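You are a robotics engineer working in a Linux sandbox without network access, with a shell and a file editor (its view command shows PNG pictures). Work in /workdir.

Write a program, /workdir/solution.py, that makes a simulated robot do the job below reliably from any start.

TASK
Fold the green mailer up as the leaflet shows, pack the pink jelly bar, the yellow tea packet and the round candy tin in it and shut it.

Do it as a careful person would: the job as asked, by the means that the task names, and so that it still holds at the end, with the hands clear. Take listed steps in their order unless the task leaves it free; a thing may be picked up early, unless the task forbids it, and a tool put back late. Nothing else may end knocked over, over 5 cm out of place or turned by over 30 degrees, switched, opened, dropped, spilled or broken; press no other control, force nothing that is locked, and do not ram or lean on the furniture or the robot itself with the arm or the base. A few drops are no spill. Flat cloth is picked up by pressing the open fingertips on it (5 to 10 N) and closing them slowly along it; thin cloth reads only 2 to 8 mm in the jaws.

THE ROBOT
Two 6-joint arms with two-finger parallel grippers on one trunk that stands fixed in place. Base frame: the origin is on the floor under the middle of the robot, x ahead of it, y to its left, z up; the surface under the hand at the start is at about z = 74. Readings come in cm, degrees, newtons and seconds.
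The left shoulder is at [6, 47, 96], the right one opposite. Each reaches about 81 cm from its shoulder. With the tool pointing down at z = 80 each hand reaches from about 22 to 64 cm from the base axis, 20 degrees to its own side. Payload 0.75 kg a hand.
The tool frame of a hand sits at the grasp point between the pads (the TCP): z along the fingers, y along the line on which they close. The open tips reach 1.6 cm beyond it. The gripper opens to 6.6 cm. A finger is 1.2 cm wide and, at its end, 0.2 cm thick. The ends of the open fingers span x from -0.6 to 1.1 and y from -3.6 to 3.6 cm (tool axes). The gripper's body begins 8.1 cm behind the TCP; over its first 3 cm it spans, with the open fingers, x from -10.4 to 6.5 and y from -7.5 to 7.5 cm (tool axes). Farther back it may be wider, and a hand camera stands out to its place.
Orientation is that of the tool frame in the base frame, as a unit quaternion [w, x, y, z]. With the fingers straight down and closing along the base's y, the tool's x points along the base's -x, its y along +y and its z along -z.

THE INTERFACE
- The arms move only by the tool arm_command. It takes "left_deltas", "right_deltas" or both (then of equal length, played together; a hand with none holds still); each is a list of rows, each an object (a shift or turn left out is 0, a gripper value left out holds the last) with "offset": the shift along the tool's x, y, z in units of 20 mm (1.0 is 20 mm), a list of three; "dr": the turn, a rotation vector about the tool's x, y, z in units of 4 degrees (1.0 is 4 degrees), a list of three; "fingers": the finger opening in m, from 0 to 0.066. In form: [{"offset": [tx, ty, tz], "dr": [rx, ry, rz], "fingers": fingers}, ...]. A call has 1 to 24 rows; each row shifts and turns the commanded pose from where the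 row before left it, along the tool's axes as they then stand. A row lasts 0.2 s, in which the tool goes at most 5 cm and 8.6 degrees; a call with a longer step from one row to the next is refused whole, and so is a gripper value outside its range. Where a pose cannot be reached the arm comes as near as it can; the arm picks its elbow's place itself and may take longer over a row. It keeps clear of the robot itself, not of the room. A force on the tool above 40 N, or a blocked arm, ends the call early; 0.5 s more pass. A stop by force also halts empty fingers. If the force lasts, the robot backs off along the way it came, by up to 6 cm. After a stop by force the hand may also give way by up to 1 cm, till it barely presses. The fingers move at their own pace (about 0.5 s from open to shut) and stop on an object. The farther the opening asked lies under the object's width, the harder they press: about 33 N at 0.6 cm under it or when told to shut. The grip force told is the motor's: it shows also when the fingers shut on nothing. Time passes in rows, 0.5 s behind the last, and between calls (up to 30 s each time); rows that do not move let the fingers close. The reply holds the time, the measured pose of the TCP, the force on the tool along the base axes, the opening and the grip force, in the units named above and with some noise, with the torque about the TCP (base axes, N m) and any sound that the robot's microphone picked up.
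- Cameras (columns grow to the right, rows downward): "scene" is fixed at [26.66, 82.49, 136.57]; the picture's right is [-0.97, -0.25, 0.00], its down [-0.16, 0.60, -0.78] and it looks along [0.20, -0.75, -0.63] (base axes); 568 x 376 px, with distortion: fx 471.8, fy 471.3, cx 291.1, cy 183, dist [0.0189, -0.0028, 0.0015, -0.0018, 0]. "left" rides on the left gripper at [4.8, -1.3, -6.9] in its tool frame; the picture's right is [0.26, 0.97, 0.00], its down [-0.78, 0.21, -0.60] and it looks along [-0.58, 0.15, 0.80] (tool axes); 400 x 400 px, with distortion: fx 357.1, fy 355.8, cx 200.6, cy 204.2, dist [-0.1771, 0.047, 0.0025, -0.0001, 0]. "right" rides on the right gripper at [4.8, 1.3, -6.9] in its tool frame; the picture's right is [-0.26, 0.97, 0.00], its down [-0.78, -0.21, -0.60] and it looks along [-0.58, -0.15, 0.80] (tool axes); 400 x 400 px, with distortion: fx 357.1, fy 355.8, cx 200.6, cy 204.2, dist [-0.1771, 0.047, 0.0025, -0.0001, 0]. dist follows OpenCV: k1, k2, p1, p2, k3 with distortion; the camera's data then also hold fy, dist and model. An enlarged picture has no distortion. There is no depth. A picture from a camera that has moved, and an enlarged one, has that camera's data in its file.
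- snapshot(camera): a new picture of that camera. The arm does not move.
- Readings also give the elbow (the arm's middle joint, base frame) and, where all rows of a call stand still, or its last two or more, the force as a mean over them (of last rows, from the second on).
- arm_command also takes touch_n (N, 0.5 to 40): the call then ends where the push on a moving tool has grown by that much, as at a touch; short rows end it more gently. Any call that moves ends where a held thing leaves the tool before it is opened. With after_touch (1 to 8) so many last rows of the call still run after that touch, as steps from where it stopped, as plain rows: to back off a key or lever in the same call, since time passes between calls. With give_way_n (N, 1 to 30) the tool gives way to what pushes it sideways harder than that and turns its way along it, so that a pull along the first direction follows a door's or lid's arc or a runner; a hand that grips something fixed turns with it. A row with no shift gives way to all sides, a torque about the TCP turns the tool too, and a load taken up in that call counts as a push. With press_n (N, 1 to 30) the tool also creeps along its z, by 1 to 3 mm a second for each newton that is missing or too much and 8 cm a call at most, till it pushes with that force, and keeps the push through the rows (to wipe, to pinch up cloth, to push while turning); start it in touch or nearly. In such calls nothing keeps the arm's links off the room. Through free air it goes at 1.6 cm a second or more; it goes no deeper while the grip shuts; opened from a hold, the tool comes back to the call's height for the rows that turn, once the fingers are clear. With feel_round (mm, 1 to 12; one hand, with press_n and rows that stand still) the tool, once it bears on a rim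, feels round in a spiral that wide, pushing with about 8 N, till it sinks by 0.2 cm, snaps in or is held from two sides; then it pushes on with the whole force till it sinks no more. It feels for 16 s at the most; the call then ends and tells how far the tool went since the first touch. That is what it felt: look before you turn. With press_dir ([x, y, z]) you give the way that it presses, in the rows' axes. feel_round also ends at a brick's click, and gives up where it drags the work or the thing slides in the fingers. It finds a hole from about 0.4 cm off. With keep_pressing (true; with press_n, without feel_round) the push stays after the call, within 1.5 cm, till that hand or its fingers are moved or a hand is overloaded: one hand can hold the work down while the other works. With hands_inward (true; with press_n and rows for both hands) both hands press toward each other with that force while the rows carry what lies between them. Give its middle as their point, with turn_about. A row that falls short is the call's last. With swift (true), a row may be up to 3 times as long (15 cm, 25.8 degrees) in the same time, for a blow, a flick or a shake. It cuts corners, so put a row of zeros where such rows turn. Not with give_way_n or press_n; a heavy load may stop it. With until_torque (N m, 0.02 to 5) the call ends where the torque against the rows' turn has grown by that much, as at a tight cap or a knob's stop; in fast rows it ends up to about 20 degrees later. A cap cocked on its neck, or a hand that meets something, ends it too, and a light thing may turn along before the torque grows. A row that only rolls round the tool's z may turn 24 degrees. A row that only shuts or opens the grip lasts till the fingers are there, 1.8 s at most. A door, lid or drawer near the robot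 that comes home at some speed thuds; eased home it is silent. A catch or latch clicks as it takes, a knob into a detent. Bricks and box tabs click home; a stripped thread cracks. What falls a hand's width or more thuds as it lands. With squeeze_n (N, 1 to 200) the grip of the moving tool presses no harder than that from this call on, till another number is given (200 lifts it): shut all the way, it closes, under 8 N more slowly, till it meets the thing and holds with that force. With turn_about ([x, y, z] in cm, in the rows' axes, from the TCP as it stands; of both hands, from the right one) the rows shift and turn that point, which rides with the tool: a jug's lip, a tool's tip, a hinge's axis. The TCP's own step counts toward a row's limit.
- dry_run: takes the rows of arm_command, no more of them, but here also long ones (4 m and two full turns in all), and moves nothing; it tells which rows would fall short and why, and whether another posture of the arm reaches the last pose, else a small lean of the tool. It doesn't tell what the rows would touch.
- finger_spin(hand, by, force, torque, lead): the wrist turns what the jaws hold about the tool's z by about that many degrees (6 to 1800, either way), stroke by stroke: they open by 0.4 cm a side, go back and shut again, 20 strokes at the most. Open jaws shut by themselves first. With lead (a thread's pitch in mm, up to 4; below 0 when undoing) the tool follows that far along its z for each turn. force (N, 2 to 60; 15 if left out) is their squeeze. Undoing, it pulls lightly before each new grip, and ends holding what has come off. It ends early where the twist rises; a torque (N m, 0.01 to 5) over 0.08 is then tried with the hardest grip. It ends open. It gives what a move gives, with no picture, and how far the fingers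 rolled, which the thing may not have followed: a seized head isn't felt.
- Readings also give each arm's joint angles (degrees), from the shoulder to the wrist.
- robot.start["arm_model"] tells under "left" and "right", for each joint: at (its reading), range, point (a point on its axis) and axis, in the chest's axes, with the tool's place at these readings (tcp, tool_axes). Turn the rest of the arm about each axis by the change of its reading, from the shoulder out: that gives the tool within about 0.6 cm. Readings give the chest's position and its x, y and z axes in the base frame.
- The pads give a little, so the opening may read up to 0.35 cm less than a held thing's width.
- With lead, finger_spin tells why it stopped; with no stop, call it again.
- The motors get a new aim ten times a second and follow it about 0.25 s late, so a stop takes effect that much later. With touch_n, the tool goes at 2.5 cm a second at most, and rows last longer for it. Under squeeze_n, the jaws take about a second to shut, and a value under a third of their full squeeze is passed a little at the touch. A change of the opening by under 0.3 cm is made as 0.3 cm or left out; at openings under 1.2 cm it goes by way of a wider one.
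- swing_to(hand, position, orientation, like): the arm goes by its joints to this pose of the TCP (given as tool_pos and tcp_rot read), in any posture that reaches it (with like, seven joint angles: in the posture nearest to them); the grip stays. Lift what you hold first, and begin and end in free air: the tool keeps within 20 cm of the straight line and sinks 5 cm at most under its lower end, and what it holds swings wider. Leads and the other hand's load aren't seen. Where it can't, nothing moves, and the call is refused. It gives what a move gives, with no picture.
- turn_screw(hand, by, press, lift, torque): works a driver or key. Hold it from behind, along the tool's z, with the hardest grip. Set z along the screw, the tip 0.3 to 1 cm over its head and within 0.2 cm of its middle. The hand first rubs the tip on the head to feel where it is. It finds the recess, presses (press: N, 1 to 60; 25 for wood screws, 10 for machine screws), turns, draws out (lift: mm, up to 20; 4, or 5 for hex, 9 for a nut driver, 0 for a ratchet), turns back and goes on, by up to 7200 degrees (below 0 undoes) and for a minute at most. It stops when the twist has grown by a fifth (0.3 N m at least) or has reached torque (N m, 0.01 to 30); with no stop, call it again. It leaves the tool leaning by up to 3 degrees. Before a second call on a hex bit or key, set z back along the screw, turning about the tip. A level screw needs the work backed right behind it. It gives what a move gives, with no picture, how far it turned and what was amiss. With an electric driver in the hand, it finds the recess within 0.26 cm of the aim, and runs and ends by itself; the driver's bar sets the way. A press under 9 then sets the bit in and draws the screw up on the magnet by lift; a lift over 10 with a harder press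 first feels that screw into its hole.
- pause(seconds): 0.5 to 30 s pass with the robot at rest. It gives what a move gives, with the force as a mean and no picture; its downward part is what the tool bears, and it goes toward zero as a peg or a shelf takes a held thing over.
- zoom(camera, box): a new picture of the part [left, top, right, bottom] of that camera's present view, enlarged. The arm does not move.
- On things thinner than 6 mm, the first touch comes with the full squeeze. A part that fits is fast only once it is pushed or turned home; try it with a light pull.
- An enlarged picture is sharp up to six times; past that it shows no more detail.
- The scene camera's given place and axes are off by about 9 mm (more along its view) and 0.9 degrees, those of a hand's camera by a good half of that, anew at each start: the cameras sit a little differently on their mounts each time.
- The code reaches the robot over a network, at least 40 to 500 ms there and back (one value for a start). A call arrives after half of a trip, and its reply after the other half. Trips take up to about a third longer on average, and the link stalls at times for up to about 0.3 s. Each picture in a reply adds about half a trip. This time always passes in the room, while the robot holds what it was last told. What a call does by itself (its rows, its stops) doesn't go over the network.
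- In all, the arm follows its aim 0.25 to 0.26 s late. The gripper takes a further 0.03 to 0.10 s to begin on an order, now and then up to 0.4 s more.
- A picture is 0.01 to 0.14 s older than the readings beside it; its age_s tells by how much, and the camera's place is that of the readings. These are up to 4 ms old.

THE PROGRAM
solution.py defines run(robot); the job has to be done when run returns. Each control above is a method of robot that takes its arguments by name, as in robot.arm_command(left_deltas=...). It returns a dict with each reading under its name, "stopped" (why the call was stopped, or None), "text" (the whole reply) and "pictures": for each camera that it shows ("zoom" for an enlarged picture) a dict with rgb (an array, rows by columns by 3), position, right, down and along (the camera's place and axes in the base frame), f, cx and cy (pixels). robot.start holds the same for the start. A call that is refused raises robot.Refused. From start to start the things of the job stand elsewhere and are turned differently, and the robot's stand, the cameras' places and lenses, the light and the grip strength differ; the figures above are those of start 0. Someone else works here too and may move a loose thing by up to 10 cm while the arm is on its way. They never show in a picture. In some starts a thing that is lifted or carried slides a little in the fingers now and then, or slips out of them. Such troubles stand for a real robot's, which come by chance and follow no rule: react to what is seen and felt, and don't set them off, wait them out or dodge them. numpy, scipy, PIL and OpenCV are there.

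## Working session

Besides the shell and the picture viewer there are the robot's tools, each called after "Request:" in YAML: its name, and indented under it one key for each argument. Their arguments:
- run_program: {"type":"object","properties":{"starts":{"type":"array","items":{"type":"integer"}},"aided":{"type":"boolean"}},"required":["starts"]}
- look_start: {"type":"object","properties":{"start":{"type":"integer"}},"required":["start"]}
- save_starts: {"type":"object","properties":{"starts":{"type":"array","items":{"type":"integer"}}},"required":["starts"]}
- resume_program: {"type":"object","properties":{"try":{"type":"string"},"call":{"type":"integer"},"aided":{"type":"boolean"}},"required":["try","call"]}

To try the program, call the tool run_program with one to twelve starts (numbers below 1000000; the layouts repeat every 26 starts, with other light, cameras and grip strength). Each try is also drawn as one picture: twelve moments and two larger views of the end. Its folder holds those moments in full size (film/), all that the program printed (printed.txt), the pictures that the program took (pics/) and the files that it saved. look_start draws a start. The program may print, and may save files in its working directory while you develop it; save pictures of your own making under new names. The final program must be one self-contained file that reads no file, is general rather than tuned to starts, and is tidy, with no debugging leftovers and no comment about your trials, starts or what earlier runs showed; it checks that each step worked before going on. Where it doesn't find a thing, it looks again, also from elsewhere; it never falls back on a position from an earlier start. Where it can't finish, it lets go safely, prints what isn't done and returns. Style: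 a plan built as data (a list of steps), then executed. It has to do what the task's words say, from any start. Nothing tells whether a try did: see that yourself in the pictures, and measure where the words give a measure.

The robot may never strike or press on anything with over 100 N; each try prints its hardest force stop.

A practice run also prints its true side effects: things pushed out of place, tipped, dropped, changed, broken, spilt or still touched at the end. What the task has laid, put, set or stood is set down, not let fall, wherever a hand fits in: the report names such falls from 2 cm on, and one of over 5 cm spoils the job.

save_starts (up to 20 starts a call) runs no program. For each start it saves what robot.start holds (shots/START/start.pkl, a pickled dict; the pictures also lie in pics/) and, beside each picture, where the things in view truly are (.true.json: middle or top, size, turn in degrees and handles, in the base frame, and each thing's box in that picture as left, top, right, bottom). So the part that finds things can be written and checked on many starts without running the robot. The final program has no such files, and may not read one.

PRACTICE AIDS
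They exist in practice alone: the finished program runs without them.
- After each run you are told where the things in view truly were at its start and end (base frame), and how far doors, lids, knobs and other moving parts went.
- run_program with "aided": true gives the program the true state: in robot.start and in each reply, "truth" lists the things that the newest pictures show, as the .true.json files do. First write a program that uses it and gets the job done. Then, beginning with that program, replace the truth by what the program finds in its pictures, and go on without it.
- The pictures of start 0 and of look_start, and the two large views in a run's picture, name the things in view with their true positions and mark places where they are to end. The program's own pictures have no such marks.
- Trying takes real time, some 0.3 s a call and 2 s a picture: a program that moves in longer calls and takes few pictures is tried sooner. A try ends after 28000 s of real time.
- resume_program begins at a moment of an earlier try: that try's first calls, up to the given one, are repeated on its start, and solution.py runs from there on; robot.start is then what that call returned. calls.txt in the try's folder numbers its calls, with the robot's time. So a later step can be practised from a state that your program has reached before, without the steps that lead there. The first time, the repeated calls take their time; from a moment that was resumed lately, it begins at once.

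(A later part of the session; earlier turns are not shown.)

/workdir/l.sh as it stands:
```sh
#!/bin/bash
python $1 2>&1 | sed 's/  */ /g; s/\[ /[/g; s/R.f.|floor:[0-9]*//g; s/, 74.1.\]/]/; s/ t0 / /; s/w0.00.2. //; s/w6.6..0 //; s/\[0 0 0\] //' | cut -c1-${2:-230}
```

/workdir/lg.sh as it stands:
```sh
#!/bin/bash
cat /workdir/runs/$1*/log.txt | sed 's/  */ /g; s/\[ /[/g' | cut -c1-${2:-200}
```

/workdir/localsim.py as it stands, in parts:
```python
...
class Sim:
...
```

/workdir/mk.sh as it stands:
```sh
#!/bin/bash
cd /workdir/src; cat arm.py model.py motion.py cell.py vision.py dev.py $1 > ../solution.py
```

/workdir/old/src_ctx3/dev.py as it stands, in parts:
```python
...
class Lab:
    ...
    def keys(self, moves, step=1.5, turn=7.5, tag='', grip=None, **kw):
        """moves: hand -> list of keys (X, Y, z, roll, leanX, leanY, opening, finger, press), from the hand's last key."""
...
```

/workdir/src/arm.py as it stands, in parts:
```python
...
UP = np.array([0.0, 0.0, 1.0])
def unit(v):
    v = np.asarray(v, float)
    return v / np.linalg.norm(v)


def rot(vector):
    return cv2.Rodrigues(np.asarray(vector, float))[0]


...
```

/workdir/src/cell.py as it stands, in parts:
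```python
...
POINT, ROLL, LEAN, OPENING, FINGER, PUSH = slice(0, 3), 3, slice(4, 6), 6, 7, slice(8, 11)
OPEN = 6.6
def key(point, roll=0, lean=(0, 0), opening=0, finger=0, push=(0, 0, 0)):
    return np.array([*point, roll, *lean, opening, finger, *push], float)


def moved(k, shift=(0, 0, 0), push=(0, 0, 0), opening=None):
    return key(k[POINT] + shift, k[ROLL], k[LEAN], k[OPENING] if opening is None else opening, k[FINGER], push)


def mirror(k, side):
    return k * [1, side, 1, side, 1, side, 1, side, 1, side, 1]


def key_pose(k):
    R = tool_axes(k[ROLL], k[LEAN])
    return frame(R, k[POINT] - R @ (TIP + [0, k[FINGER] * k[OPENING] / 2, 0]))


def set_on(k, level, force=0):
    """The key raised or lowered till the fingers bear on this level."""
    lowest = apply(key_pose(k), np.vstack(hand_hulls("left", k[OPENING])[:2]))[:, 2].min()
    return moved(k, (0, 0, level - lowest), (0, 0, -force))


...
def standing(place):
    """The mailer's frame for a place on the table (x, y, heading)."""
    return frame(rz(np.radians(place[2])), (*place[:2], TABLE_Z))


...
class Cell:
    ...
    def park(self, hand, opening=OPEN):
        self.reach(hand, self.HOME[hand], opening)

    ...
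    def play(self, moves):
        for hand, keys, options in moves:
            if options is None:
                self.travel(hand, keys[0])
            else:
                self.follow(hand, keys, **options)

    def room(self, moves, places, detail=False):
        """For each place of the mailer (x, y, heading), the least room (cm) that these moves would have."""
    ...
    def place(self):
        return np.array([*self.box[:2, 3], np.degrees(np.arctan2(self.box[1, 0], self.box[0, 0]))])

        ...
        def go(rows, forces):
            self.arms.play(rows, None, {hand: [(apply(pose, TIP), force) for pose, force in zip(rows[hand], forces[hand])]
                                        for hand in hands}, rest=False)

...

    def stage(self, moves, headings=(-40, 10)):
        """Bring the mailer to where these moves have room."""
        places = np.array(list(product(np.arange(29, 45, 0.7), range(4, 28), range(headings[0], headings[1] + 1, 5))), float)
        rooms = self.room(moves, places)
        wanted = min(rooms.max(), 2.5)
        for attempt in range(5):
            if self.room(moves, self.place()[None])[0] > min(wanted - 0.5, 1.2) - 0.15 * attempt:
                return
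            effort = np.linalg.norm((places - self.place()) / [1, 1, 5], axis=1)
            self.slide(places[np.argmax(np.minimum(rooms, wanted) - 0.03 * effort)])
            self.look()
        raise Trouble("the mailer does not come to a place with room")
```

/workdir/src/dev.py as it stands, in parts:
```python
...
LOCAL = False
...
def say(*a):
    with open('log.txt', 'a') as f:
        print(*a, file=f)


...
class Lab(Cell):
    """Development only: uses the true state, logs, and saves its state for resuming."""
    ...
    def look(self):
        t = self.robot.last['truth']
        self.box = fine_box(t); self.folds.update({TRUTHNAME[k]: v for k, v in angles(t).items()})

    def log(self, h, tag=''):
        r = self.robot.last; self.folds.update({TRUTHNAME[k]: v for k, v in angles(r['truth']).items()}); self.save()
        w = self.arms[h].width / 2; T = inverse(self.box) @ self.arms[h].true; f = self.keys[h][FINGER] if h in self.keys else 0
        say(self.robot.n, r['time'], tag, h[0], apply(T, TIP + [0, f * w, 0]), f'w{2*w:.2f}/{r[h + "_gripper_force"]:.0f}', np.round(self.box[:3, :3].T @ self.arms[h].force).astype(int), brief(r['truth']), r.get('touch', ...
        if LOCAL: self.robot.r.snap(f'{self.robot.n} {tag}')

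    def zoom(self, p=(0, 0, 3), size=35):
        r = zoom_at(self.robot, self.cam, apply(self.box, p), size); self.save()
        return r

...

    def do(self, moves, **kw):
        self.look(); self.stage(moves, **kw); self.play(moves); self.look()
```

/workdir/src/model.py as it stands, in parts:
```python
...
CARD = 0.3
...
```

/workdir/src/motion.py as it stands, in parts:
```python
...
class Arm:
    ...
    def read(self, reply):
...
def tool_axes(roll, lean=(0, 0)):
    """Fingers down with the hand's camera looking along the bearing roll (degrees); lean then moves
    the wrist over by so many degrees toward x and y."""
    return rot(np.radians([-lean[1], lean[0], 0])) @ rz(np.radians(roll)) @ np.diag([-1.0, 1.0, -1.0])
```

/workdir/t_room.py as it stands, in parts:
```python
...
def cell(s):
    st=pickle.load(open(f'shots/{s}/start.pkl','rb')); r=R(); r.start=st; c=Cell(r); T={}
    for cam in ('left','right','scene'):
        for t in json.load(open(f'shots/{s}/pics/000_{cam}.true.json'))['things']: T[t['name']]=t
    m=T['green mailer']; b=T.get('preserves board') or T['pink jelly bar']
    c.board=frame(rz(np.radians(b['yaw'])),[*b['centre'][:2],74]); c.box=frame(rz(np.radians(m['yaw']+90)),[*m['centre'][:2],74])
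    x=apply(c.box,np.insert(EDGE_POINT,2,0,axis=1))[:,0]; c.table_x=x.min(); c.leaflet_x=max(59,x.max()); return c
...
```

```bash
cd /workdir && ./lg.sh 028 220
```

```text
slide [32.1 3.08 -7.66] -> (33.0, 20, 17)
7 16.6 slid l [-0.01 11.76 2.15] w0.00/26 [-2 1 -10] [33.5, 18.9, 74.2] -75.0 t0 
[33.51 18.94 14.55] {'card-leaflet': 0.2, 'right-reach': 1.3, 'right-body': 1.1}
8 21.4 to r [-12.11 -6.58 1.31] w6.59/0 [-6 -8 2] [33.5, 18.9, 74.2] -75.0 t0 
9 24.3 to l [3.05 -4.47 2.58] w0.00/26 [-2 2 2] [33.5, 18.9, 74.2] -75.0 t0 
10 26.9 play l [2.98 -4.41 0.37] w0.00/26 [2 -3 19] [33.5, 19.0, 74.1] -75.0 t0 
trial 5 3
11 28.9 to r [-11.99 -6.49 1.38] w6.59/0 [-1 -1 2] [33.5, 19.0, 74.1] -75.0 t0 
12 31.0 play r [-10.84 -6.22 0.6 ] w6.59/0 [-18 -12 2] [33.7, 19.1, 74.1] -76.0 t0 fw=2 
13 32.5 play r [-10.78 -6.15 0.89] w6.59/0 [-7 2 -9] [33.7, 19.1, 74.2] -76.0 t0 fw=5 
14 33.6 play r [-12.62 -6.36 1.87] w6.59/0 [13 16 -8] [33.8, 19.1, 74.1] -76.0 t0 
trial 7 3
15 36.0 to r [-11.69 -6.5 1.23] w6.59/0 [3 1 1] [33.8, 19.1, 74.1] -76.0 t0 
16 38.2 play r [-10.67 -6.33 0.59] w6.59/0 [-19 -12 0] [34.0, 19.3, 74.1] -76.0 t0 fw=2 
17 39.6 play r [-10.46 -6.34 0.84] w6.59/0 [-7 4 -11] [34.2, 19.4, 74.1] -75.0 t0 fw=4 
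18 40.9 play r [-12.83 -6.42 1.77] w6.59/0 [14 17 -8] [34.2, 19.4, 74.1] -75.0 t0 
trial 7 1
19 43.4 to r [-11.99 -6.42 1.4 ] w6.59/0 [-11 -11 1] [34.1, 19.4, 74.1] -75.0 t0 
20 45.5 play r [-10.75 -6.1 0.51] w6.59/0 [-19 -13 1] [34.4, 19.5, 74.1] -75.0 t0 fw=1 
21 47.0 play r [-10.6 -6.18 0.94] w6.59/0 [-10 0 -9] [34.5, 19.6, 74.1] -75.0 t0 fw=6 
22 48.4 play r [-12.72 -6.41 1.73] w6.59/0 [16 18 -7] [34.5, 19.5, 74.1] -75.0 t0 
trial 7 5
23 50.8 to r [-11.87 -6.48 1.43] w6.59/0 [-11 -12 3] [34.5, 19.5, 74.1] -75.0 t0 
24 52.9 play r [-10.85 -6.36 0.42] w6.59/0 [-18 -10 3] [34.6, 19.7, 74.1] -75.0 t0 fw=1 
25 54.4 play r [-10.81 -6.22 0.78] w6.59/0 [-7 3 -8] [34.7, 19.7, 74.1] -76.0 t0 fw=5 
26 55.8 play r [-12.6 -6.34 1.7 ] w6.59/0 [15 16 -8] [34.7, 19.7, 74.1] -76.0 t0 
trial 7 3
27 58.2 to r [-11.96 -6.38 1.11] w6.59/0 [2 4 0] [34.7, 19.7, 74.1] -76.0 t0 
28 60.4 play r [-10.87 -6.3 0.56] w6.61/0 [-19 -12 2] [34.8, 19.8, 74.1] -76.0 t0 fw=2 
29 61.9 play r [-10.75 -6.14 1.08] w6.59/0 [-11 0 -8] [34.9, 19.9, 74.2] -77.0 t0 fw=7 
30 63.3 play r [-10.63 -6.31 1.83] w6.59/1 [-22 -13 0] [34.9, 19.8, 74.2] -76.0 t0 fw=14 
31 65.3 play r [-8.63 -6.15 4.59] w6.59/0 [-22 -14 7] [34.9, 19.9, 74.1] -76.0 t0 fw=52 
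32 67.0 play r [-10.91 -6.4 4.8 ] w6.59/0 [16 18 -6] [34.9, 19.8, 74.1] -76.0 t0 fw=23 
33 68.9 play l [3. -4.3 2.33] w0.00/25 [8 -8 -10] [35.0, 19.8, 74.1] -76.0 t0 fw=23 
34 71.4 to l [3.63 3.21 2.4 ] w0.00/26 [-1 0 -6] [35.0, 19.8, 74.1] -76.0 t0 fw=23 
35 73.9 play l [3.77 3.12 0.4 ] w0.00/26 [2 -4 20] [35.0, 19.8, 74.1] -76.0 t0 fw=23 
36 76.2 to r [-11.75 -4.87 1.63] w6.59/0 [-2 -2 2] [35.0, 19.9, 74.1] -76.0 t0 fw=23 
37 78.7 play r [-6.22 -4.65 4.01] w5.10/2 [-20 -16 5] [35.2, 19.8, 74.3] -75.0 t2 bw=2 fw=72 
38 80.2 play r [-2.28 -4.49 2.9 ] w3.61/4 [-26 -22 11] [35.4, 19.8, 74.1] -74.0 t0 fw=137 lfe=-4 rfe=-3 
39 81.3 play r [-1.91 -3.91 2.81] w3.61/4 [-25 -19 14] [35.4, 19.9, 74.1] -74.0 t0 fw=142 lfe=-14 rfe=-14 
40 82.4 play r [-1.65 -3.87 2.62] w3.65/5 [-26 -22 17] [35.5, 19.9, 74.1] -74.0 t0 fw=146 lfe=-25 rfe=-25 
41 84.3 play r [-6.58 -5.14 7.34] w3.51/0 [18 18 -7] [35.5, 19.9, 74.1] -74.0 t0 fw=79 lfe=-10 rfe=-10 
42 86.2 play l [3.67 3.13 2.55] w0.00/26 [9 -7 -10] [35.5, 19.9, 74.2] -73.0 t0 fw=79 lfe=-10 rfe=-10 
```

View /workdir/runs/028_start6/film.png

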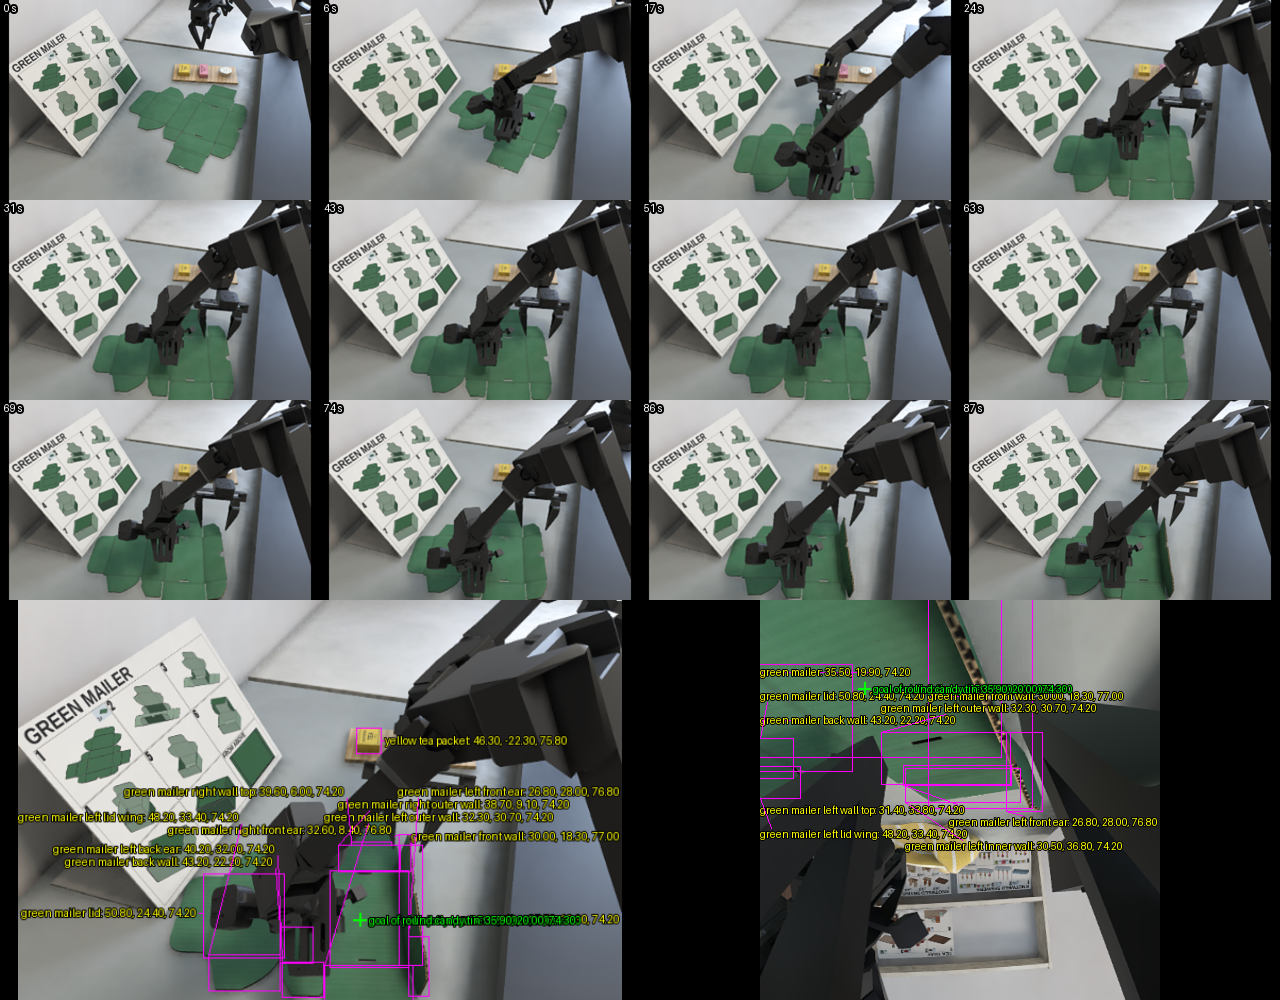

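```bash
cd /workdir
cat loc.py t_l1.py && cat localsim.py
```

```text
from localsim import *
import sys, traceback
def go(S, prog, base=None, **draw):
    t=time.time(); g=load(prog) if base is None else load(prog, base)
    try: g['run'](S)
    except Exception: print(traceback.format_exc()[-500:]); S.snap('crash')
    print('real',round(time.time()-t),'sim',round(S.d.time))
    return g
from loc import *
S=Sim(6,folds={}); go(S,'ops x_10')
"""My own rough model of the cell, for designing motions."""
import mujoco, pickle, json, time, copy
import numpy as np, cv2
from scipy.spatial import ConvexHull
from scipy.spatial.transform import Rotation
_g = {}
exec(''.join(open(f'/workdir/src/{n}.py').read() for n in ['arm', 'model']), _g)
globals().update({k: v for k, v in _g.items() if not k.startswith('__')})
KP = np.array([150, 265, 227, 30, 37, 10.4]); KV = KP * np.array([.13, .1, .1, .15, .15, .12])
TRUTHNAME = {'front': 'front wall', 'back': 'back wall', 'lid': 'lid', 'flap': 'flap'}
for s in ('left', 'right'):
    TRUTHNAME.update({s + ' front ear': s + ' front ear', s + ' back ear': s + ' back ear', s + ' wing': s + ' lid wing', s + ' outer': s + ' outer wall', s + ' top': s + ' wall top', s + ' inner': s + ' inner wall'})
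ITEMS = {'pink jelly bar': (8, 3.4, 1.8), 'yellow tea packet': (6.6, 4.4, 1.8), 'round candy tin': (5, 5, 1.8)}
PAR = dict(my=0.0077, mu=0.55, mut=0.4, muc=0.4, dens=0.05, latch=8, lock=False, lo=-60, hi=178, backyield=12)
def f3(v): return ' '.join(f'{x:.6g}' for x in np.ravel(v))
def quat(R): x, y, z, w = Rotation.from_matrix(R).as_quat(); return [w, x, y, z]
def crease_len(n):
    _, c, a, o = PANELS[n]; o = np.array(o); on = o[np.abs((o - c) @ a) < 0.01]
    return np.ptp(on @ np.array([a[1], -a[0]]))
def restof(m): return np.interp(m, [0, 16, 40, 96, 138, 180], [0, 0, 17, 47, 74, 100])

class Refused(Exception): pass

class Sim:
    Refused = Refused
    def __init__(self, start, pose=None, folds=None, offsets=None, verbose=False, **par):
        self.par = P = dict(PAR, **par); self.verbose = verbose
        st = pickle.load(open(f'/workdir/shots/{start}/start.pkl', 'rb')); self.st = st
        T = {}
        for c in ('left', 'right', 'scene'):
            for t in json.load(open(f'/workdir/shots/{start}/pics/000_{c}.true.json'))['things']: T[t['name']] = t
        m = T['green mailer']; pose = pose or (*m['centre'][:2], m['yaw'] + 90)
        self.kin = {h: Kinematics(h, st) for h in HANDS}
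        self.offsets = offsets or {h: np.zeros(6) for h in HANDS}
        meshes = []; self.hull = {}
        def mesh(name, pts, extra):
            meshes.append(f'<mesh name="{name}" vertex="{f3(np.array(pts) / 100)}"/>'); self.hull[name] = np.array(pts, float)
            return f'<geom name="{name}" type="mesh" mesh="{name}" {extra}/>'
        def panel(n):
            par_, c, a, o = PANELS[n]; o = np.array(o, float)
            if n == 'front': o = np.array([(-5.15, 8), (-10.75, 8), (-10.75, -8), (-5.15, -8)])
            if 'ear' in n: o[:, 0] = np.sign(o[:, 0]) * np.maximum(np.abs(o[:, 0]), 5.75)
            area = ConvexHull(o).volume
            g = mesh(n, [[x, y, z] for x, y in o for z in (0, CARD)], f'mass="{area * P["dens"] / 1000}" friction="{P["muc"]}" contype="1" conaffinity="15"')
            j = '<freejoint name="floor"/>' if not par_ else f'<joint name="{n}" pos="{f3([c[0] / 100, c[1] / 100, .0015])}" axis="{a[1]} {-a[0]} 0" range="{np.radians(P["lo"])} {np.radians(P["hi"])}" armature="{2e-5}" damping="{4e-4 * crease_len(n) / 5}"/>'
            at_ = f'pos="{f3([pose[0] / 100, pose[1] / 100, .7401])}" quat="{f3(quat(rz(np.radians(pose[2]))))}"' if not par_ else ''
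            return f'<body name="{n}" {at_}>{j}{g}' + ''.join(panel(k) for k in NAMES if PANELS[k][0] == n) + '</body>'
        def arm(h):
            K = self.kin[h]; H = hand_hulls(h, 0); L = h[0].upper()
            ct = 'contype="2" conaffinity="13"' if h == 'left' else 'contype="4" conaffinity="11"'
            ex = f'mass="0.08" friction="{P["mu"]}" priority="1" condim="4" {ct}'
            def J(k, ax): return f'<joint name="{h}{k}" axis="{ax}" armature="{[.2, .395, .383, .05, .05, .02][k]}" damping="{KV[k]}" solreffriction="0.005 1" solimpfriction="0.99 0.999 0.001"/>'
            I = '<inertial pos="0 0 0" mass="0.5" diaginertia=".003 .003 .003"/>'
            up = ry(K.kink) @ UP * K.upper / 100
            names = ['rail', 'body', 'cam', 'd405']
            parts = ''.join(mesh(f'{L}.{n}', H[2 + i], ex) for i, n in enumerate(names))
            fing = ''.join(f'<body name="{L}.f{i}" gravcomp="1"><joint name="{h}f{i}" type="slide" axis="0 {s} 0" range="0 0.034" armature="0.3" damping="50"/>{mesh(f"{L}.f{i}", H[i], ex)}</body>' for i, s in ((0, 1), (1, -1)))
            fore = mesh(f'{L}.fore', cuboid((0, K.fore + 3), (-3, 3), (-2.5, 2.5)), ex)
            return (f'<body name="{h}0" gravcomp="1" pos="{f3(K.shoulder / 100)}">{I}{J(0, "0 0 1")}<body gravcomp="1">{I}{J(1, "0 1 0")}'
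                    f'<body gravcomp="1" pos="{f3(up)}" quat="{f3(quat(ry(-np.pi / 2)))}">{I}{J(2, "0 1 0")}<body name="{L}.fore" gravcomp="1">{I}{J(3, "1 0 0")}{fore}'
                    f'<body gravcomp="1" pos="{K.fore / 100} 0 0">{I}{J(4, "0 1 0")}<body gravcomp="1">{I}{J(5, "1 0 0")}'
                    f'<body name="{L}.tool" gravcomp="1" pos="{K.wrist / 100} 0 0" quat="{f3(quat(ry(np.pi / 2)))}">{parts}{fing}</body></body></body></body></body></body></body>')
        things = ''
        b = T.get('preserves board') or T.get('pink jelly bar'); self.board = b
        def thing(name, c, yaw, pts, mass):
            return f'<body name="{name}" pos="{f3(np.array(c) / 100)}" quat="{f3(quat(rz(np.radians(yaw))))}"><freejoint/>' + mesh(name, pts, f'mass="{mass}" friction="0.5" contype="8" conaffinity="15"') + '</body>'
        things += thing('preserves board', [*b['centre'][:2], 74.45], b['yaw'], cuboid((-6, 6), (-12.5, 12.5), (-.45, .45)), .15)
        for k, (n, s) in enumerate(ITEMS.items()):
            t = T.get(n) or {'centre': [*(np.array(b['centre'][:2]) + rz(np.radians(b['yaw']))[:2, 1] * 8 * [0, 1, -1][k]), 75.8], 'yaw': b['yaw']}
            pts = cuboid((-s[0] / 2, s[0] / 2), (-s[1] / 2, s[1] / 2), (-.9, .9)) if k < 2 else [[2.5 * np.cos(a), 2.5 * np.sin(a), z] for a in np.arange(24) * np.pi / 12 for z in (-.9, .9)]
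            things += thing(n, t['centre'], t['yaw'], pts, .03)
        world = arm('left') + arm('right') + panel('floor') + things
        world += mesh('platform', cuboid((0, 17.3), (-60, 60), (74.6, 83.3)), 'contype="8" conaffinity="6"')
        world += mesh('leaflet', [[x, y, z] for y in (-15, 45) for x, z in ((max(59.3, pose[0] + 26.3), 74), (max(59.3, pose[0] + 26.3) + 20, 104), (105, 74))], 'contype="8" conaffinity="7"')
        eq = ''.join(f'<joint joint1="{h}f0" joint2="{h}f1" solref="0.004 1"/>' for h in HANDS)
        eq += ''.join(f'<connect name="{s} tab" body1="{s} inner" body2="floor" anchor="0 {sg * .2025} .0015" active="false" solref="0.01 1"/>' for s, sg in (('left', 1), ('right', -1)))
        act = ''.join(f'<position name="{h}{k}" joint="{h}{k}" kp="{KP[k]}"/>' for h in HANDS for k in range(6)) + ''.join(f'<position name="{h}g" joint="{h}f0" kp="22000" forcerange="-66 66"/>' for h in HANDS)
        xml = f'''<mujoco><compiler angle="radian"/><option timestep="0.002" integrator="implicitfast" cone="elliptic" impratio="20"><flag multiccd="enable"/></option>
        <default><geom solref="0.004 1" solimp="0.98 0.995 0.001"/></default><asset>{"".join(meshes)}</asset>
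        <worldbody><geom name="table" type="plane" size="2 2 .1" pos="0 0 .74" friction="{P["mut"]}" contype="8" conaffinity="15"/>{world}</worldbody><equality>{eq}</equality><actuator>{act}</actuator></mujoco>'''
        self.m = M = mujoco.MjModel.from_xml_string(xml); self.d = D = mujoco.MjData(M)
        self.jq = {h: np.array([M.joint(f'{h}{k}').qposadr[0] for k in range(6)]) for h in HANDS}
        self.jv = {h: np.array([M.joint(f'{h}{k}').dofadr[0] for k in range(6)]) for h in HANDS}
        self.hq = np.array([M.joint(n).qposadr[0] for n in NAMES[1:]]); self.hj = np.array([M.joint(n).id for n in NAMES[1:]])
        self.my = np.array([crease_len(n) for n in NAMES[1:]]) * P['my']
        self.rest = np.zeros(len(self.hq)); self.top = np.zeros(len(self.hq))
        for n, v in (folds or {}).items():
            k = NAMES.index(n) - 1; now, top = v if np.ndim(v) else (restof(v), v)
            D.qpos[self.hq[k]] = np.radians(now); self.top[k] = top; self.rest[k] = restof(top)
        self.aim, self.goal, self.w, self.wgoal, self.squeeze, self.hist = {}, {}, {}, {}, {}, []
        for h in HANDS:
            q = self.kin[h].joints(st[h + '_joint angles']); D.qpos[self.jq[h]] = q + self.offsets[h]
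            self.aim[h] = self.kin[h].pose(q); self.goal[h] = q; self.w[h] = self.wgoal[h] = 6.6; self.squeeze[h] = 200
            for i in (0, 1): D.qpos[M.joint(f'{h}f{i}').qposadr[0]] = .033
        self.filt = {h: np.zeros(3) for h in HANDS}; self.touch = {}; self.frames = []; self.clicks = []; self.film = None
        mujoco.mj_forward(M, D); self.advance(0.3)
        self.start = dict(self.reply(), arm_model=st['arm_model'], pictures=st['pictures']); self.start['chest position'] = st['chest position']

    def creases(self):
        a = np.degrees(self.d.qpos[self.hq]); self.top = np.maximum(self.top, a)
        span = np.maximum(self.top - restof(self.top), 16)
        self.rest = np.clip(self.rest, a - span, a + np.where(self.top > 16, self.par['backyield'], 16))
        self.m.qpos_spring[self.hq] = np.radians(self.rest); self.m.jnt_stiffness[self.hj] = self.my / np.radians(span)

    def latch(self):
        M, D = self.m, self.d
        for s, sg in (('left', 1), ('right', -1)):
            e = M.equality(s + ' tab').id
            if not D.eq_active[e]:
                p = apply(inverse(self.body('floor')) @ self.body(s + ' inner'), [0, sg * 20.25, .15])
                if abs(sg * p[1] - 7.67) < .12 and p[2] < .75:
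                    M.eq_data[e, 3:6] = np.array([0, sg * 7.67, .49]) / 100; D.eq_active[e] = 1; self.clicks.append(s)

    def advance(self, seconds, path=None):
        M, D = self.m, self.d; f6 = np.zeros(6)
        n = int(round(seconds / 0.02)); q0 = dict(self.goal)
        for k in range(n):
            for h in (path or {}): self.goal[h] = q0[h] + (path[h] - q0[h]) * (k + 1) / n
            self.hist = self.hist[-6:] + [(dict(self.goal), dict(self.wgoal))]
            goal, wgoal = self.hist[0]
            for i, h in enumerate(HANDS):
                K = self.kin[h]; reach = np.hypot(*(K.links(goal[h])[1] - K.shoulder)[:2])
                up = np.radians([0.2, -0.15, 0.12, 0.2, 0.2, 0.2]); dn = np.radians([-0.18, -0.1 - 0.044 * reach, -0.7, -0.18, -0.33, -0.22])
                D.ctrl[6 * i:6 * i + 6] = goal[h] + self.offsets[h] - (up + dn) / 2
                M.dof_frictionloss[self.jv[h]] = KP * (up - dn) / 2 * self.par.get('fric', 1)
                rate = 0.26 if self.squeeze[h] >= 100 or wgoal[h] > self.w[h] else (0.13 if self.squeeze[h] >= 8 else 0.035)
                self.w[h] += np.clip(wgoal[h] - self.w[h], -rate, rate)
                self.w[h] = max(self.w[h], self.width(h) - 0.7)
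                D.ctrl[12 + i] = self.w[h] / 200 - (0.003 if wgoal[h] <= 0 and self.w[h] <= 0 else 0); M.actuator_forcerange[12 + i, 0] = -2 * min(self.squeeze[h], 33)
            for _ in range(2):
                self.creases(); mujoco.mj_step(M, D, 5)
            self.latch()
            if k % 2 == 0:
                for h in HANDS: self.filt[h] = .7 * self.filt[h] + .3 * self.rawforce(h)
            if k % 3 == 0:
                acc = {}
                for c in range(D.ncon):
                    a, b = sorted((M.geom(D.contact[c].geom1).name, M.geom(D.contact[c].geom2).name))
                    if a[1] == '.' or (a != 'table' and b != 'table'):
                        mujoco.mj_contactForce(M, D, c, f6); acc[a, b] = acc.get((a, b), 0) + f6[0]
                for p, f in acc.items(): self.touch[p] = max(self.touch.get(p, 0), f)
            if self.film and D.time >= self.film[0]:
                self.film[0] = D.time + self.film[1]; self.snap()

    def snap(self, tag=''): self.frames.append((f'{self.d.time:.1f} {tag}', self.d.xpos.copy(), self.d.xmat.copy()))
    def body(self, n): b = self.d.body(n); return frame(b.xmat.reshape(3, 3).copy(), b.xpos * 100)
    def width(self, h): return sum(self.d.qpos[self.m.joint(f'{h}f{i}').qposadr[0]] for i in (0, 1)) * 100
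    def folds(self): return dict(zip(NAMES[1:], np.degrees(self.d.qpos[self.hq])))
    def rawforce(self, h):
        M, D = self.m, self.d; f6 = np.zeros(6); F = np.zeros(3); L = h[0].upper() + '.'
        for c in range(D.ncon):
            k = D.contact[c]; sg = M.geom(k.geom2).name.startswith(L) * 1 - M.geom(k.geom1).name.startswith(L) * 1
            if sg: mujoco.mj_contactForce(M, D, c, f6); F += sg * k.frame.reshape(3, 3).T @ f6[:3]
        return F

    def force(self, h): return self.filt[h]

    def truth(self):
        F = self.body('floor'); yaw = np.degrees(np.arctan2(F[1, 0], F[0, 0])); f = self.folds()
        out = [{'name': 'green mailer', 'centre': np.round(apply(F, [0, 0, .15]), 2).tolist(), 'yaw': round(yaw - 90, 1), 'tilt': int(np.degrees(np.arccos(min(F[2, 2], 1))))}]
        for n in NAMES[1:]:
            out.append({'name': 'green mailer ' + TRUTHNAME[n], 'now': f[n], 'pivot': apply(self.body(n), [*PANELS[n][1], .15]).tolist()})
        for n in list(ITEMS) + ['preserves board']:
            T = self.body(n); out.append({'name': n, 'centre': T[:3, 3].round(2).tolist(), 'yaw': np.degrees(np.arctan2(T[1, 0], T[0, 0])), 'size': ITEMS.get(n, (12, 25, .9))})
        return out

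    def reply(self, stopped=None, text=''):
        r = {'time': round(self.d.time, 1), 'stopped': stopped, 'pictures': {}, 'truth': self.truth()}
        for i, h in enumerate(HANDS):
            K = self.kin[h]; q = self.d.qpos[self.jq[h]] - self.offsets[h]; T = K.pose(q)
            r.update({h + '_tool_pos': T[:3, 3].tolist(), h + '_tcp_rot': quat(T[:3, :3]), h + '_joint angles': np.insert(np.degrees(q) * K.sense, 2, 0).tolist(),
                      h + '_gripper_width': round(max(self.width(h), 0), 2), h + '_force': self.force(h).tolist(), h + '_gripper_force': max(-self.d.actuator_force[12 + i] / 2, 0)})
        r['text'] = text + ' '.join('sound: a click' for _ in self.clicks); self.clicks = []
        r['touch'] = ' '.join(f'{a}|{b}:{f:.0f}' if f >= 1 else f'{a}|{b}' for (a, b), f in sorted(self.touch.items()) if f > (0.05 if a[1] == '.' else 0.6) and 'preserves board' not in (a, b) or (f > .05 and a[1] == '.') or (f > .05 and (a in NAMES or b in NAMES) and 'preserves board' in (a, b))).replace('left ', 'l').replace('right ', 'r'); self.touch = {}
        return r

    def blocked(self, h, T, w):
        q = self.kin[h].solve(T)
        if q is None: print(h, 'beyond reach'); return True
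        if np.abs(q[[3, 5]]).max() > np.radians(175) or q[4] > np.radians(125): print(h, 'joint limit', np.degrees(q)); return True
        for n, hull in enumerate(hand_hulls(h, w)):
            p = apply(T, hull); p = (p[:, None] + (p[None] - p[:, None]) * np.linspace(0, 1, 9)[:, None, None, None]).reshape(-1, 3)
            if ((p[:, 0] < 17.8) & (p[:, 2] < 83.8)).any(): print(h, 'keep-out', n, p[p[:, 2] < 83.8][:, 0].min()); return True
        return False

    def arm_command(self, left_deltas=None, right_deltas=None, squeeze_n=None, **kw):
        rows = {h: r for h, r in (('left', left_deltas), ('right', right_deltas)) if r}
        assert all(1 <= len(r) <= 24 for r in rows.values()) and len({len(r) for r in rows.values()}) == 1
        self.advance(0.16)
        for h in rows:
            if squeeze_n: self.squeeze[h] = squeeze_n
        text = ''
        for k in range(len(next(iter(rows.values())))):
            path = {}; still = True
            for h in rows:
                r = rows[h][k]; o = np.array(r.get('offset', [0, 0, 0])) * 2.; dr = np.array(r.get('dr', [0, 0, 0])) * 4.
                if np.linalg.norm(o) > 5.01 or np.linalg.norm(dr) > (24.01 if np.abs(dr[:2]).max() < 1e-6 and not o.any() else 8.61) or not 0 <= r.get('fingers', 0) <= .066: raise Refused('step')
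                T = self.aim[h] @ frame(rot(np.radians(dr)), o); w = r.get('fingers', self.wgoal[h] / 100) * 100
                if self.blocked(h, T, w): text = f'{h} hand out of reach: row {k + 1}'; break
                still &= not (o.any() or dr.any()) and w != self.wgoal[h]
                self.aim[h] = T; self.wgoal[h] = w; path[h] = self.kin[h].solve(T)
            if text: break
            self.advance(0.8 if still else 0.2, path)
            if max(np.linalg.norm(self.force(h)) for h in rows) > 48 and k > 0:
                for h in rows: self.goal[h] = self.d.qpos[self.jq[h]] - self.offsets[h]; self.aim[h] = self.kin[h].pose(self.goal[h])
                self.advance(0.5); return self.reply('force above 40 N')
        self.advance(0.66)
        return self.reply(None, text)

    def swing_to(self, hand, position, orientation, like=None):
        w, x, y, z = orientation; T = frame(Rotation.from_quat([x, y, z, w]).as_matrix(), position)
        if self.blocked(hand, T, self.wgoal[hand]): raise Refused('swing')
        q = self.kin[hand].solve(T); self.aim[hand] = T
        self.advance(max(1.0, np.abs(q - self.goal[hand]).max() * 1.2), {hand: q}); self.advance(0.8)
        return self.reply()

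    def pause(self, seconds): self.advance(seconds); return self.reply()
    def zoom(self, camera, box): self.snap('zoom'); return self.reply()
    def snapshot(self, camera): return self.reply()

    def draw(self, frames=None, views=((200, 35),), centre=None, span=34, size=(330, 260), cols=None, path='/workdir/v/a.png'):
        if frames is None: frames = self.frames or [('', self.d.xpos, self.d.xmat)]
        if not hasattr(self, 'faces'):
            self.faces = {}
            for n, p in self.hull.items():
                H = ConvexHull(p); eq = np.round(H.equations, 4); self.faces[n] = [(e[:3], p[np.unique(H.simplices[(eq == e).all(1)])]) for e in np.unique(eq, axis=0)]
        ims = []
        for az, el in views:
            for tag, xp, xm in frames:
                fb = self.m.body('floor').id; F = xm[fb].reshape(3, 3); c = xp[fb] * 100 + F @ (np.array(centre if centre is not None else (0, 0, 6.)))
                a, e = np.radians(az) + np.arctan2(F[1, 0], F[0, 0]), np.radians(el); toward = np.array([np.cos(a) * np.cos(e), np.sin(a) * np.cos(e), np.sin(e)])
                right = np.array([-np.sin(a), np.cos(a), 0]); down = np.cross(right, toward); s = size[0] / span
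                im = np.full((size[1], size[0], 3), 225, np.uint8); Z = np.full(size[::-1], -1e9); U, V = np.meshgrid(np.arange(size[0]), np.arange(size[1]))
                for n, faces in self.faces.items():
                    if n in ('leaflet',) or (n == 'platform' and np.cos(a) < -.3) or n.endswith('.fore'): continue
                    b = self.m.geom(n).bodyid[0]; R = xm[b].reshape(3, 3); o = xp[b] * 100
                    for nrm, p in faces:
                        N = R @ nrm
                        if N @ toward < 1e-3: continue
                        w = p @ R.T + o - c; uv = np.c_[w @ right, w @ down] * s + np.array(size) / 2
                        if (uv.max(0) < 0).any() or (uv.min(0) > size).any(): continue
                        hullpx = cv2.convexHull(np.round(np.clip(uv, -3000, 3000) * 4).astype(np.int32))
                        mask = np.zeros(size[::-1], np.uint8); cv2.fillConvexPoly(mask, hullpx, 1, shift=2); cv2.polylines(mask, [hullpx], True, 2, shift=2); k = mask > 0
                        z = np.clip((N @ w[0] - (N @ right) * (U[k] - size[0] / 2) / s - (N @ down) * (V[k] - size[1] / 2) / s) / (N @ toward), (w @ toward).min(), (w @ toward).max())
                        col = {'L': (90, 110, 200), 'R': (200, 100, 90)}[n[0]] if n[1] == '.' else ((70, 170, 90) if nrm[2] > .5 else (170, 200, 120)) if n in NAMES else {'pink': (240, 130, 190), 'yell': (240, 220, 60), 'roun': (250, 250, 250), 'pres': (200, 160, 110)}.get(n[:4], (120, 120, 120))
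                        sh = (0.6 + 0.4 * abs(N @ unit(toward + UP + .5 * right))) * np.where(mask[k] == 2, .55, 1)
                        win = z > Z[k]; idx = (V[k][win], U[k][win]); Z[idx] = z[win]; im[idx] = np.array(col) * sh[win, None]
                cv2.putText(im, tag, (3, 14), 0, .45, (0, 0, 0), 1); im[:, -1] = 0; im[-1] = 0; ims.append(im)
        cols = cols or min(len(frames), 5)
        W = np.zeros((size[1] * ((len(ims) + cols - 1) // cols), size[0] * cols, 3), np.uint8)
        for k, i in enumerate(ims): W[size[1] * (k // cols):size[1] * (k // cols + 1), size[0] * (k % cols):size[0] * (k % cols + 1)] = i
        cv2.imwrite(path, W[..., ::-1])

def load(name, base=('arm', 'model', 'motion', 'cell', 'vision', 'dev')):
    g = {}
    exec(compile(''.join(open(f'/workdir/src/{n}.py').read() for n in list(base) + name.split()), 'prog', 'exec'), g)
    g['say'] = lambda *a: print(*a); g['LOCAL'] = True
    return g
```

```bash
cd /workdir && python - <<'E'
import re
s=open('src/cell.py').read()
s=s.replace('''def set_on(k''','''def turned(k, point, turn):
    """The key turned about a point by a rotation vector (degrees)."""
    R = rot(np.radians(turn))
    axes = R @ tool_axes(k[ROLL], k[LEAN])
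    lean = np.degrees(np.arccos(min(-axes[2, 2], 1))) * unit(1e-9 - axes[:2, 2])
    rest = tool_axes(k[ROLL], lean).T @ axes
    return key(point + R @ (k[POINT] - point), k[ROLL] - np.degrees(np.arctan2(rest[1, 0], rest[0, 0])), lean,
               k[OPENING], k[FINGER], k[PUSH])


def set_on(k''',1)
s=s.replace('''    def stage(self''','''    def drag(self, hand, place):
        """Draw the mailer to a place with the hand that grips it."""
        start = self.place()
        places = np.linspace(start, place, int(np.linalg.norm((place - start) / [1.5, 1.5, 5])) + 2)
        grip = key_pose(moved(self.keys[hand], 0.3 * UP))
        self.arms.play({hand: [standing(step) @ grip for step in places] + [standing(place) @ key_pose(self.keys[hand])]})
        self.box = standing(place)

    def stage(self''',1)
open('src/cell.py','w').write(s)
s=open('src/dev.py').read()
s=s.replace('''    def do(self''','''    def drag(self, hand, place):
        super().drag(hand, np.array(place, float)); self.log(hand, 'dragged')

    def best(self, moves, headings=(-40, 30), ys=(4, 28)):
        places = np.array(list(product(np.arange(25, 45, 1.), range(*ys), range(headings[0], headings[1] + 1, 5))), float)
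        r = self.room(moves, places)
        for k in np.argsort(-r)[:3]: say(places[k], {n: round(float(v[0]), 1) for n, v in self.room(moves, places[k][None], True).items() if v[0] < 4})

    def do(self''',1)
open('src/dev.py','w').write(s)
E
cat > src/ops.py <<'E'


# A move is (hand, keys, options). With options None the hand travels through free air to its one key.
def cos(a):
    return np.cos(np.radians(a))


def sin(a):
    return np.sin(np.radians(a))


def to(hand, k):
    return hand, [k], None


def along(hand, keys, **options):
    return hand, list(keys), options


def side_of(hand):
    return 1 if hand == "left" else -1


def holding(hand, k, force, moves):
    """These moves, while a fingertip presses the card down."""
    k = set_on(k, CARD, force)
    return [to(hand, moved(k, 2 * UP)), along(hand, [moved(k), k], step=0.8, rest=True), *moves,
            along(hand, [moved(k), moved(k, 2.2 * UP)], step=1.0)]


def on_wall(end, radius, angle, y, off=0.0):
    """A point by the front (end -1) or back (end 1) wall, off cm outside its plane."""
    return end * (5.15 + radius * cos(angle) + off * sin(angle)), y, CARD / 2 + radius * sin(angle) - off * cos(angle)


def front_grip(hand, y=4.5, lean=35):
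    return mirror(key((-5.15, y, 2.6), -90, (0, lean)), side_of(hand))


def pinch(hand, k):
    return [to(hand, moved(k, (-0.6, 0, 5), opening=4.5)),
            along(hand, [moved(k, (-0.6, 0, 0), opening=4.5), moved(k, opening=2), k, k, k], rest=True)]


def let_go(hand, k):
    return [along(hand, [k, moved(k, (-0.4, 0, 0), opening=4.5), moved(k, (-0.6, 0, 5), opening=4.5)])]


def lid_key(a, y=5.3):
    return key(on_wall(1, 11, a, y), max(30 - a * 1.1, -95), (-27 + min(a, 60) * 0.45, 47 + min(a, 60) * 0.15), OPEN, 1)


def under_lid(grip):
    at = lid_key
    raised = turned(turned(grip, (25.9, 0, 0), (0, 9, 0)), (25.9, -6, 0), (4, 0, 0))
    return [to('left', moved(at(0, 14), 1.5 * UP)), along('right', [raised]),
            along('left', [at(1.5, 14), at(1.5, 9.5)]), along('right', [grip])]


def raise_back():
    at = lid_key
    return [along('left', [at(1.5, 7.4), at(4)], step=0.8),
            along('left', [at(a) for a in (8, 18, 32, 48, 63, 75, 86)], step=2),
            along('left', [at(a) for a in (98, 110, 122, 134, 146)], step=2),
            along('left', [at(a) for a in (125, 105, 85, 68)] + [at(68, 16)], step=3)]


HOLD_BACK = key((0, -4.5, 0), 90, (0, -40))
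E
cat > src/x_11.py <<'E'
def run(robot):
    c = Lab(robot, 6, ('028_start6', 43))
    c.look()
    G = front_grip('right')
    M = under_lid(G) + let_go('right', G) + holding('right', HOLD_BACK, 14, raise_back())
    if LOCAL: c.best(pinch('right', G) + M)
    c.park('left')
    c.play(pinch('right', G))
    c.drag('right', (30, 17, -5)); c.look()
    c.play(M); c.zoom()
E
cat > t_l1.py <<'E'
from loc import *
S=Sim(6,pose=(35.5,19.9,17),folds={'front':(79,146)}); go(S,'ops x_11')
E
./l.sh t_l1.py 250
```

```text
[33. 17. -5.] {'card-leaflet': 0.8, 'left-body': 1.3, 'right-body': 0.4}
[33. 16. -5.] {'card-leaflet': 0.8, 'left-body': 1.3, 'right-body': 0.4}
[33. 22. -5.] {'card-leaflet': 0.8, 'left-body': 1.3, 'right-reach': 1.8, 'right-body': 0.4}
3 8.1 park l [-0.96 23.4 24.23] [35.5, 19.9] -73.0 fw=79 
4 13.1 to r [-5.76 -4.5 7.59] w4.50/0 [35.5, 19.9] -73.0 fw=79 
5 17.8 play r [-5.22 -4.49 2.6 ] w0.25/33 [-1 0 0] [35.56, 19.81] -73.7 fw=89 R.f0|front:39 R.f1|front:40 flap|leaflet 
Traceback (most recent call last):
 File "/workdir/loc.py", line 5, in go
 try: g['run'](S)
 ~~~~~~~~^^^
 File "prog", line 1033, in run
 File "prog", line 948, in drag
 File "prog", line 682, in drag
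 File "prog", line 400, in play
Trouble: the right hand would meet the robot

real 3 sim 18
```

```bash
cd /workdir && python - <<'E'
s=open('src/ops.py').read()
s=s.replace('''    return mirror(key((-5.15, y, 2.6), -90, (0, lean)), side_of(hand))''','''    return turned(mirror(key((-5.15, y, 2.8), -90, (0, lean)), side_of(hand)), (-5.15, 0, CARD / 2), (0, 8, 0))''')
s=s.replace("(-0.6, 0, 5), opening=4.5","(-0.5, 0, 4.5), opening=4.5").replace("(-0.6, 0, 0), opening=4.5","(-0.8, 0, 0), opening=4.5")
open('src/ops.py','w').write(s)
s=open('src/x_11.py').read()
s=s.replace("(30, 17, -5)","(32.7, 19, 5)").replace("c.best(pinch('right', G) + M)","[c.best(pinch('right', G) + M, (h, h), (19, 20)) for h in (-5, 5, 15)]")
open('src/x_11.py','w').write(s)
E
./l.sh t_l1.py 250
```

```text
[33. 19. -5.] {'card-leaflet': 0.8, 'left-body': 1.3, 'right-reach': 3.3, 'right-body': 1.5}
[32. 19. -5.] {'card-leaflet': 1.8, 'left-body': 0.3, 'right-reach': 3.5, 'right-body': 0.5}
[34. 19. -5.] {'card-leaflet': -0.2, 'left-body': 1.8, 'left-leaflet': 3.2, 'right-reach': 3.0, 'right-body': 2.5}
[34. 19. 5.] {'card-leaflet': -0.2, 'left-body': -0.1, 'right-reach': 1.8}
[33. 19. 5.] {'card-leaflet': 0.8, 'left-body': -1.1, 'right-reach': 2.2, 'right-body': 3.4}
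[35. 19. 5.] {'card-leaflet': -1.2, 'left-body': 0.7, 'right-reach': 1.4}
[35. 19. 15.] {'card-leaflet': -1.3, 'left-body': -1.1, 'right-reach': -0.2}
[33. 19. 15.] {'card-leaflet': 0.7, 'left-body': -1.5, 'right-reach': 0.6}
[34. 19. 15.] {'card-leaflet': -0.3, 'left-body': -1.5, 'right-reach': 0.2}
3 8.1 park l [-0.96 23.4 24.23] [35.5, 19.9] -73.0 fw=79 
4 12.9 to r [-5.3 -4.49 7.26] w4.50/0 [35.5, 19.9] -73.0 fw=79 
5 17.6 play r [-4.88 -4.48 2.82] w0.25/33 [-1 0 0] [35.62, 19.76, 74.21] -74.1 fw=96 R.f0|front:39 R.f1|front:36 flap|leaflet:9 
6 20.2 dragged r [-4.68 -4.22 2.9 ] w0.21/33 [1 1 1] [33.02, 19.07, 74.58] -85.5 t2 fw=97 lbe=3 llw=2 low=3 R.f0|front:40 R.f0|rfront ear R.f1|front:42 flap|leaflet:1 
7 24.8 to l [16.14 14. 1.65] [33.09, 18.88, 75.43] -85.4 t7 fw=97 lbe=4 llw=2 low=5 lwt=1 R.f0|front:56 R.f1|front:51 
8 26.4 play r [-3.92 -5.02 7.66] w0.19/33 [33.83, 18.24, 79.09] -85.1 t16 bw=3 fw=93 llw=3 l=2 rfe=1 R.cam|rfront ear:13 R.f0|front:55 R.f1|front:53 
9 28.2 play l [16.57 10.29 0.27] w6.61/1 [1 3 0] [34.06, 17.79, 78.8] -87.8 t19 bw=5 fw=91 liw=2 llw=7 low=4 lwt=2 l=6 L.f0|lwing:5 R.cam|rfront ear:17 R.f0|front:55 R.f0|rfront ear:13 R.f1|front:53 
10 29.9 play r [-5.04 -4.69 2.73] w0.23/33 [-3 -5 2] [33.32, 18.3, 75.43] -88.5 t7 fw=97 lbe=5 llw=4 low=6 lwt=2 L.f0|lwing:7 L.f0|table:6 R.f0|front:36 R.f0|rfront ear:14 R.f1|front:37 lfront ear|louter:4 
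11 32.3 play r [-5.27 -4.48 7.31] w4.50/0 [34.03, 18.17] -88.9 fw=79 L.f0|lwing:5 L.f0|table:2 R.f0|front:37 R.f0|rfront ear:9 R.f1|front:37 lfront ear|louter 
12 34.7 to r [-0. -4.51 2.66] [34.03, 18.16] -88.9 fw=79 L.f0|lwing 
13 37.3 play r [-0.05 -4.58 0.68] [0 -1 16] [34.03, 18.16] -88.9 fw=79 L.f0|lwing:1   
14 39.3 play l [16.12 5.3 0.9 ] [34.17, 18.11] -90.0 fw=79 L.f0|lwing:9   
15 43.4 play l [5.92 5.3 11.12] [34.17, 18.11] -90.0 fw=79   
Traceback (most recent call last):
 File "/workdir/loc.py", line 5, in go
 try: g['run'](S)
 ~~~~~~~~^^^
 File "prog", line 1034, in run
 File "prog", line 593, in play
 File "prog", line 934, in follow
 File "prog", line 584, in follow
 File "prog", line 400, in play
Trouble: the left hand would meet the robot

real 8 sim 43
```

```bash
cd /workdir && sed -i 's/(32.7, 19, 5)/(33, 19, -6)/' src/x_11.py && python - <<'E'
s=open('/workdir/src/ops.py').read()
s=s.replace('''along('left', [at(a) for a in (98, 110, 122, 134, 146)], step=2),''','''along('left', [at(a) for a in (98, 110, 122, 134)], step=2), along('left', [at(a) for a in (140, 146)], step=2),''')
open('/workdir/src/ops.py','w').write(s)
E
./mk.sh "ops.py x_11.py"
```

```text
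(no output)
```

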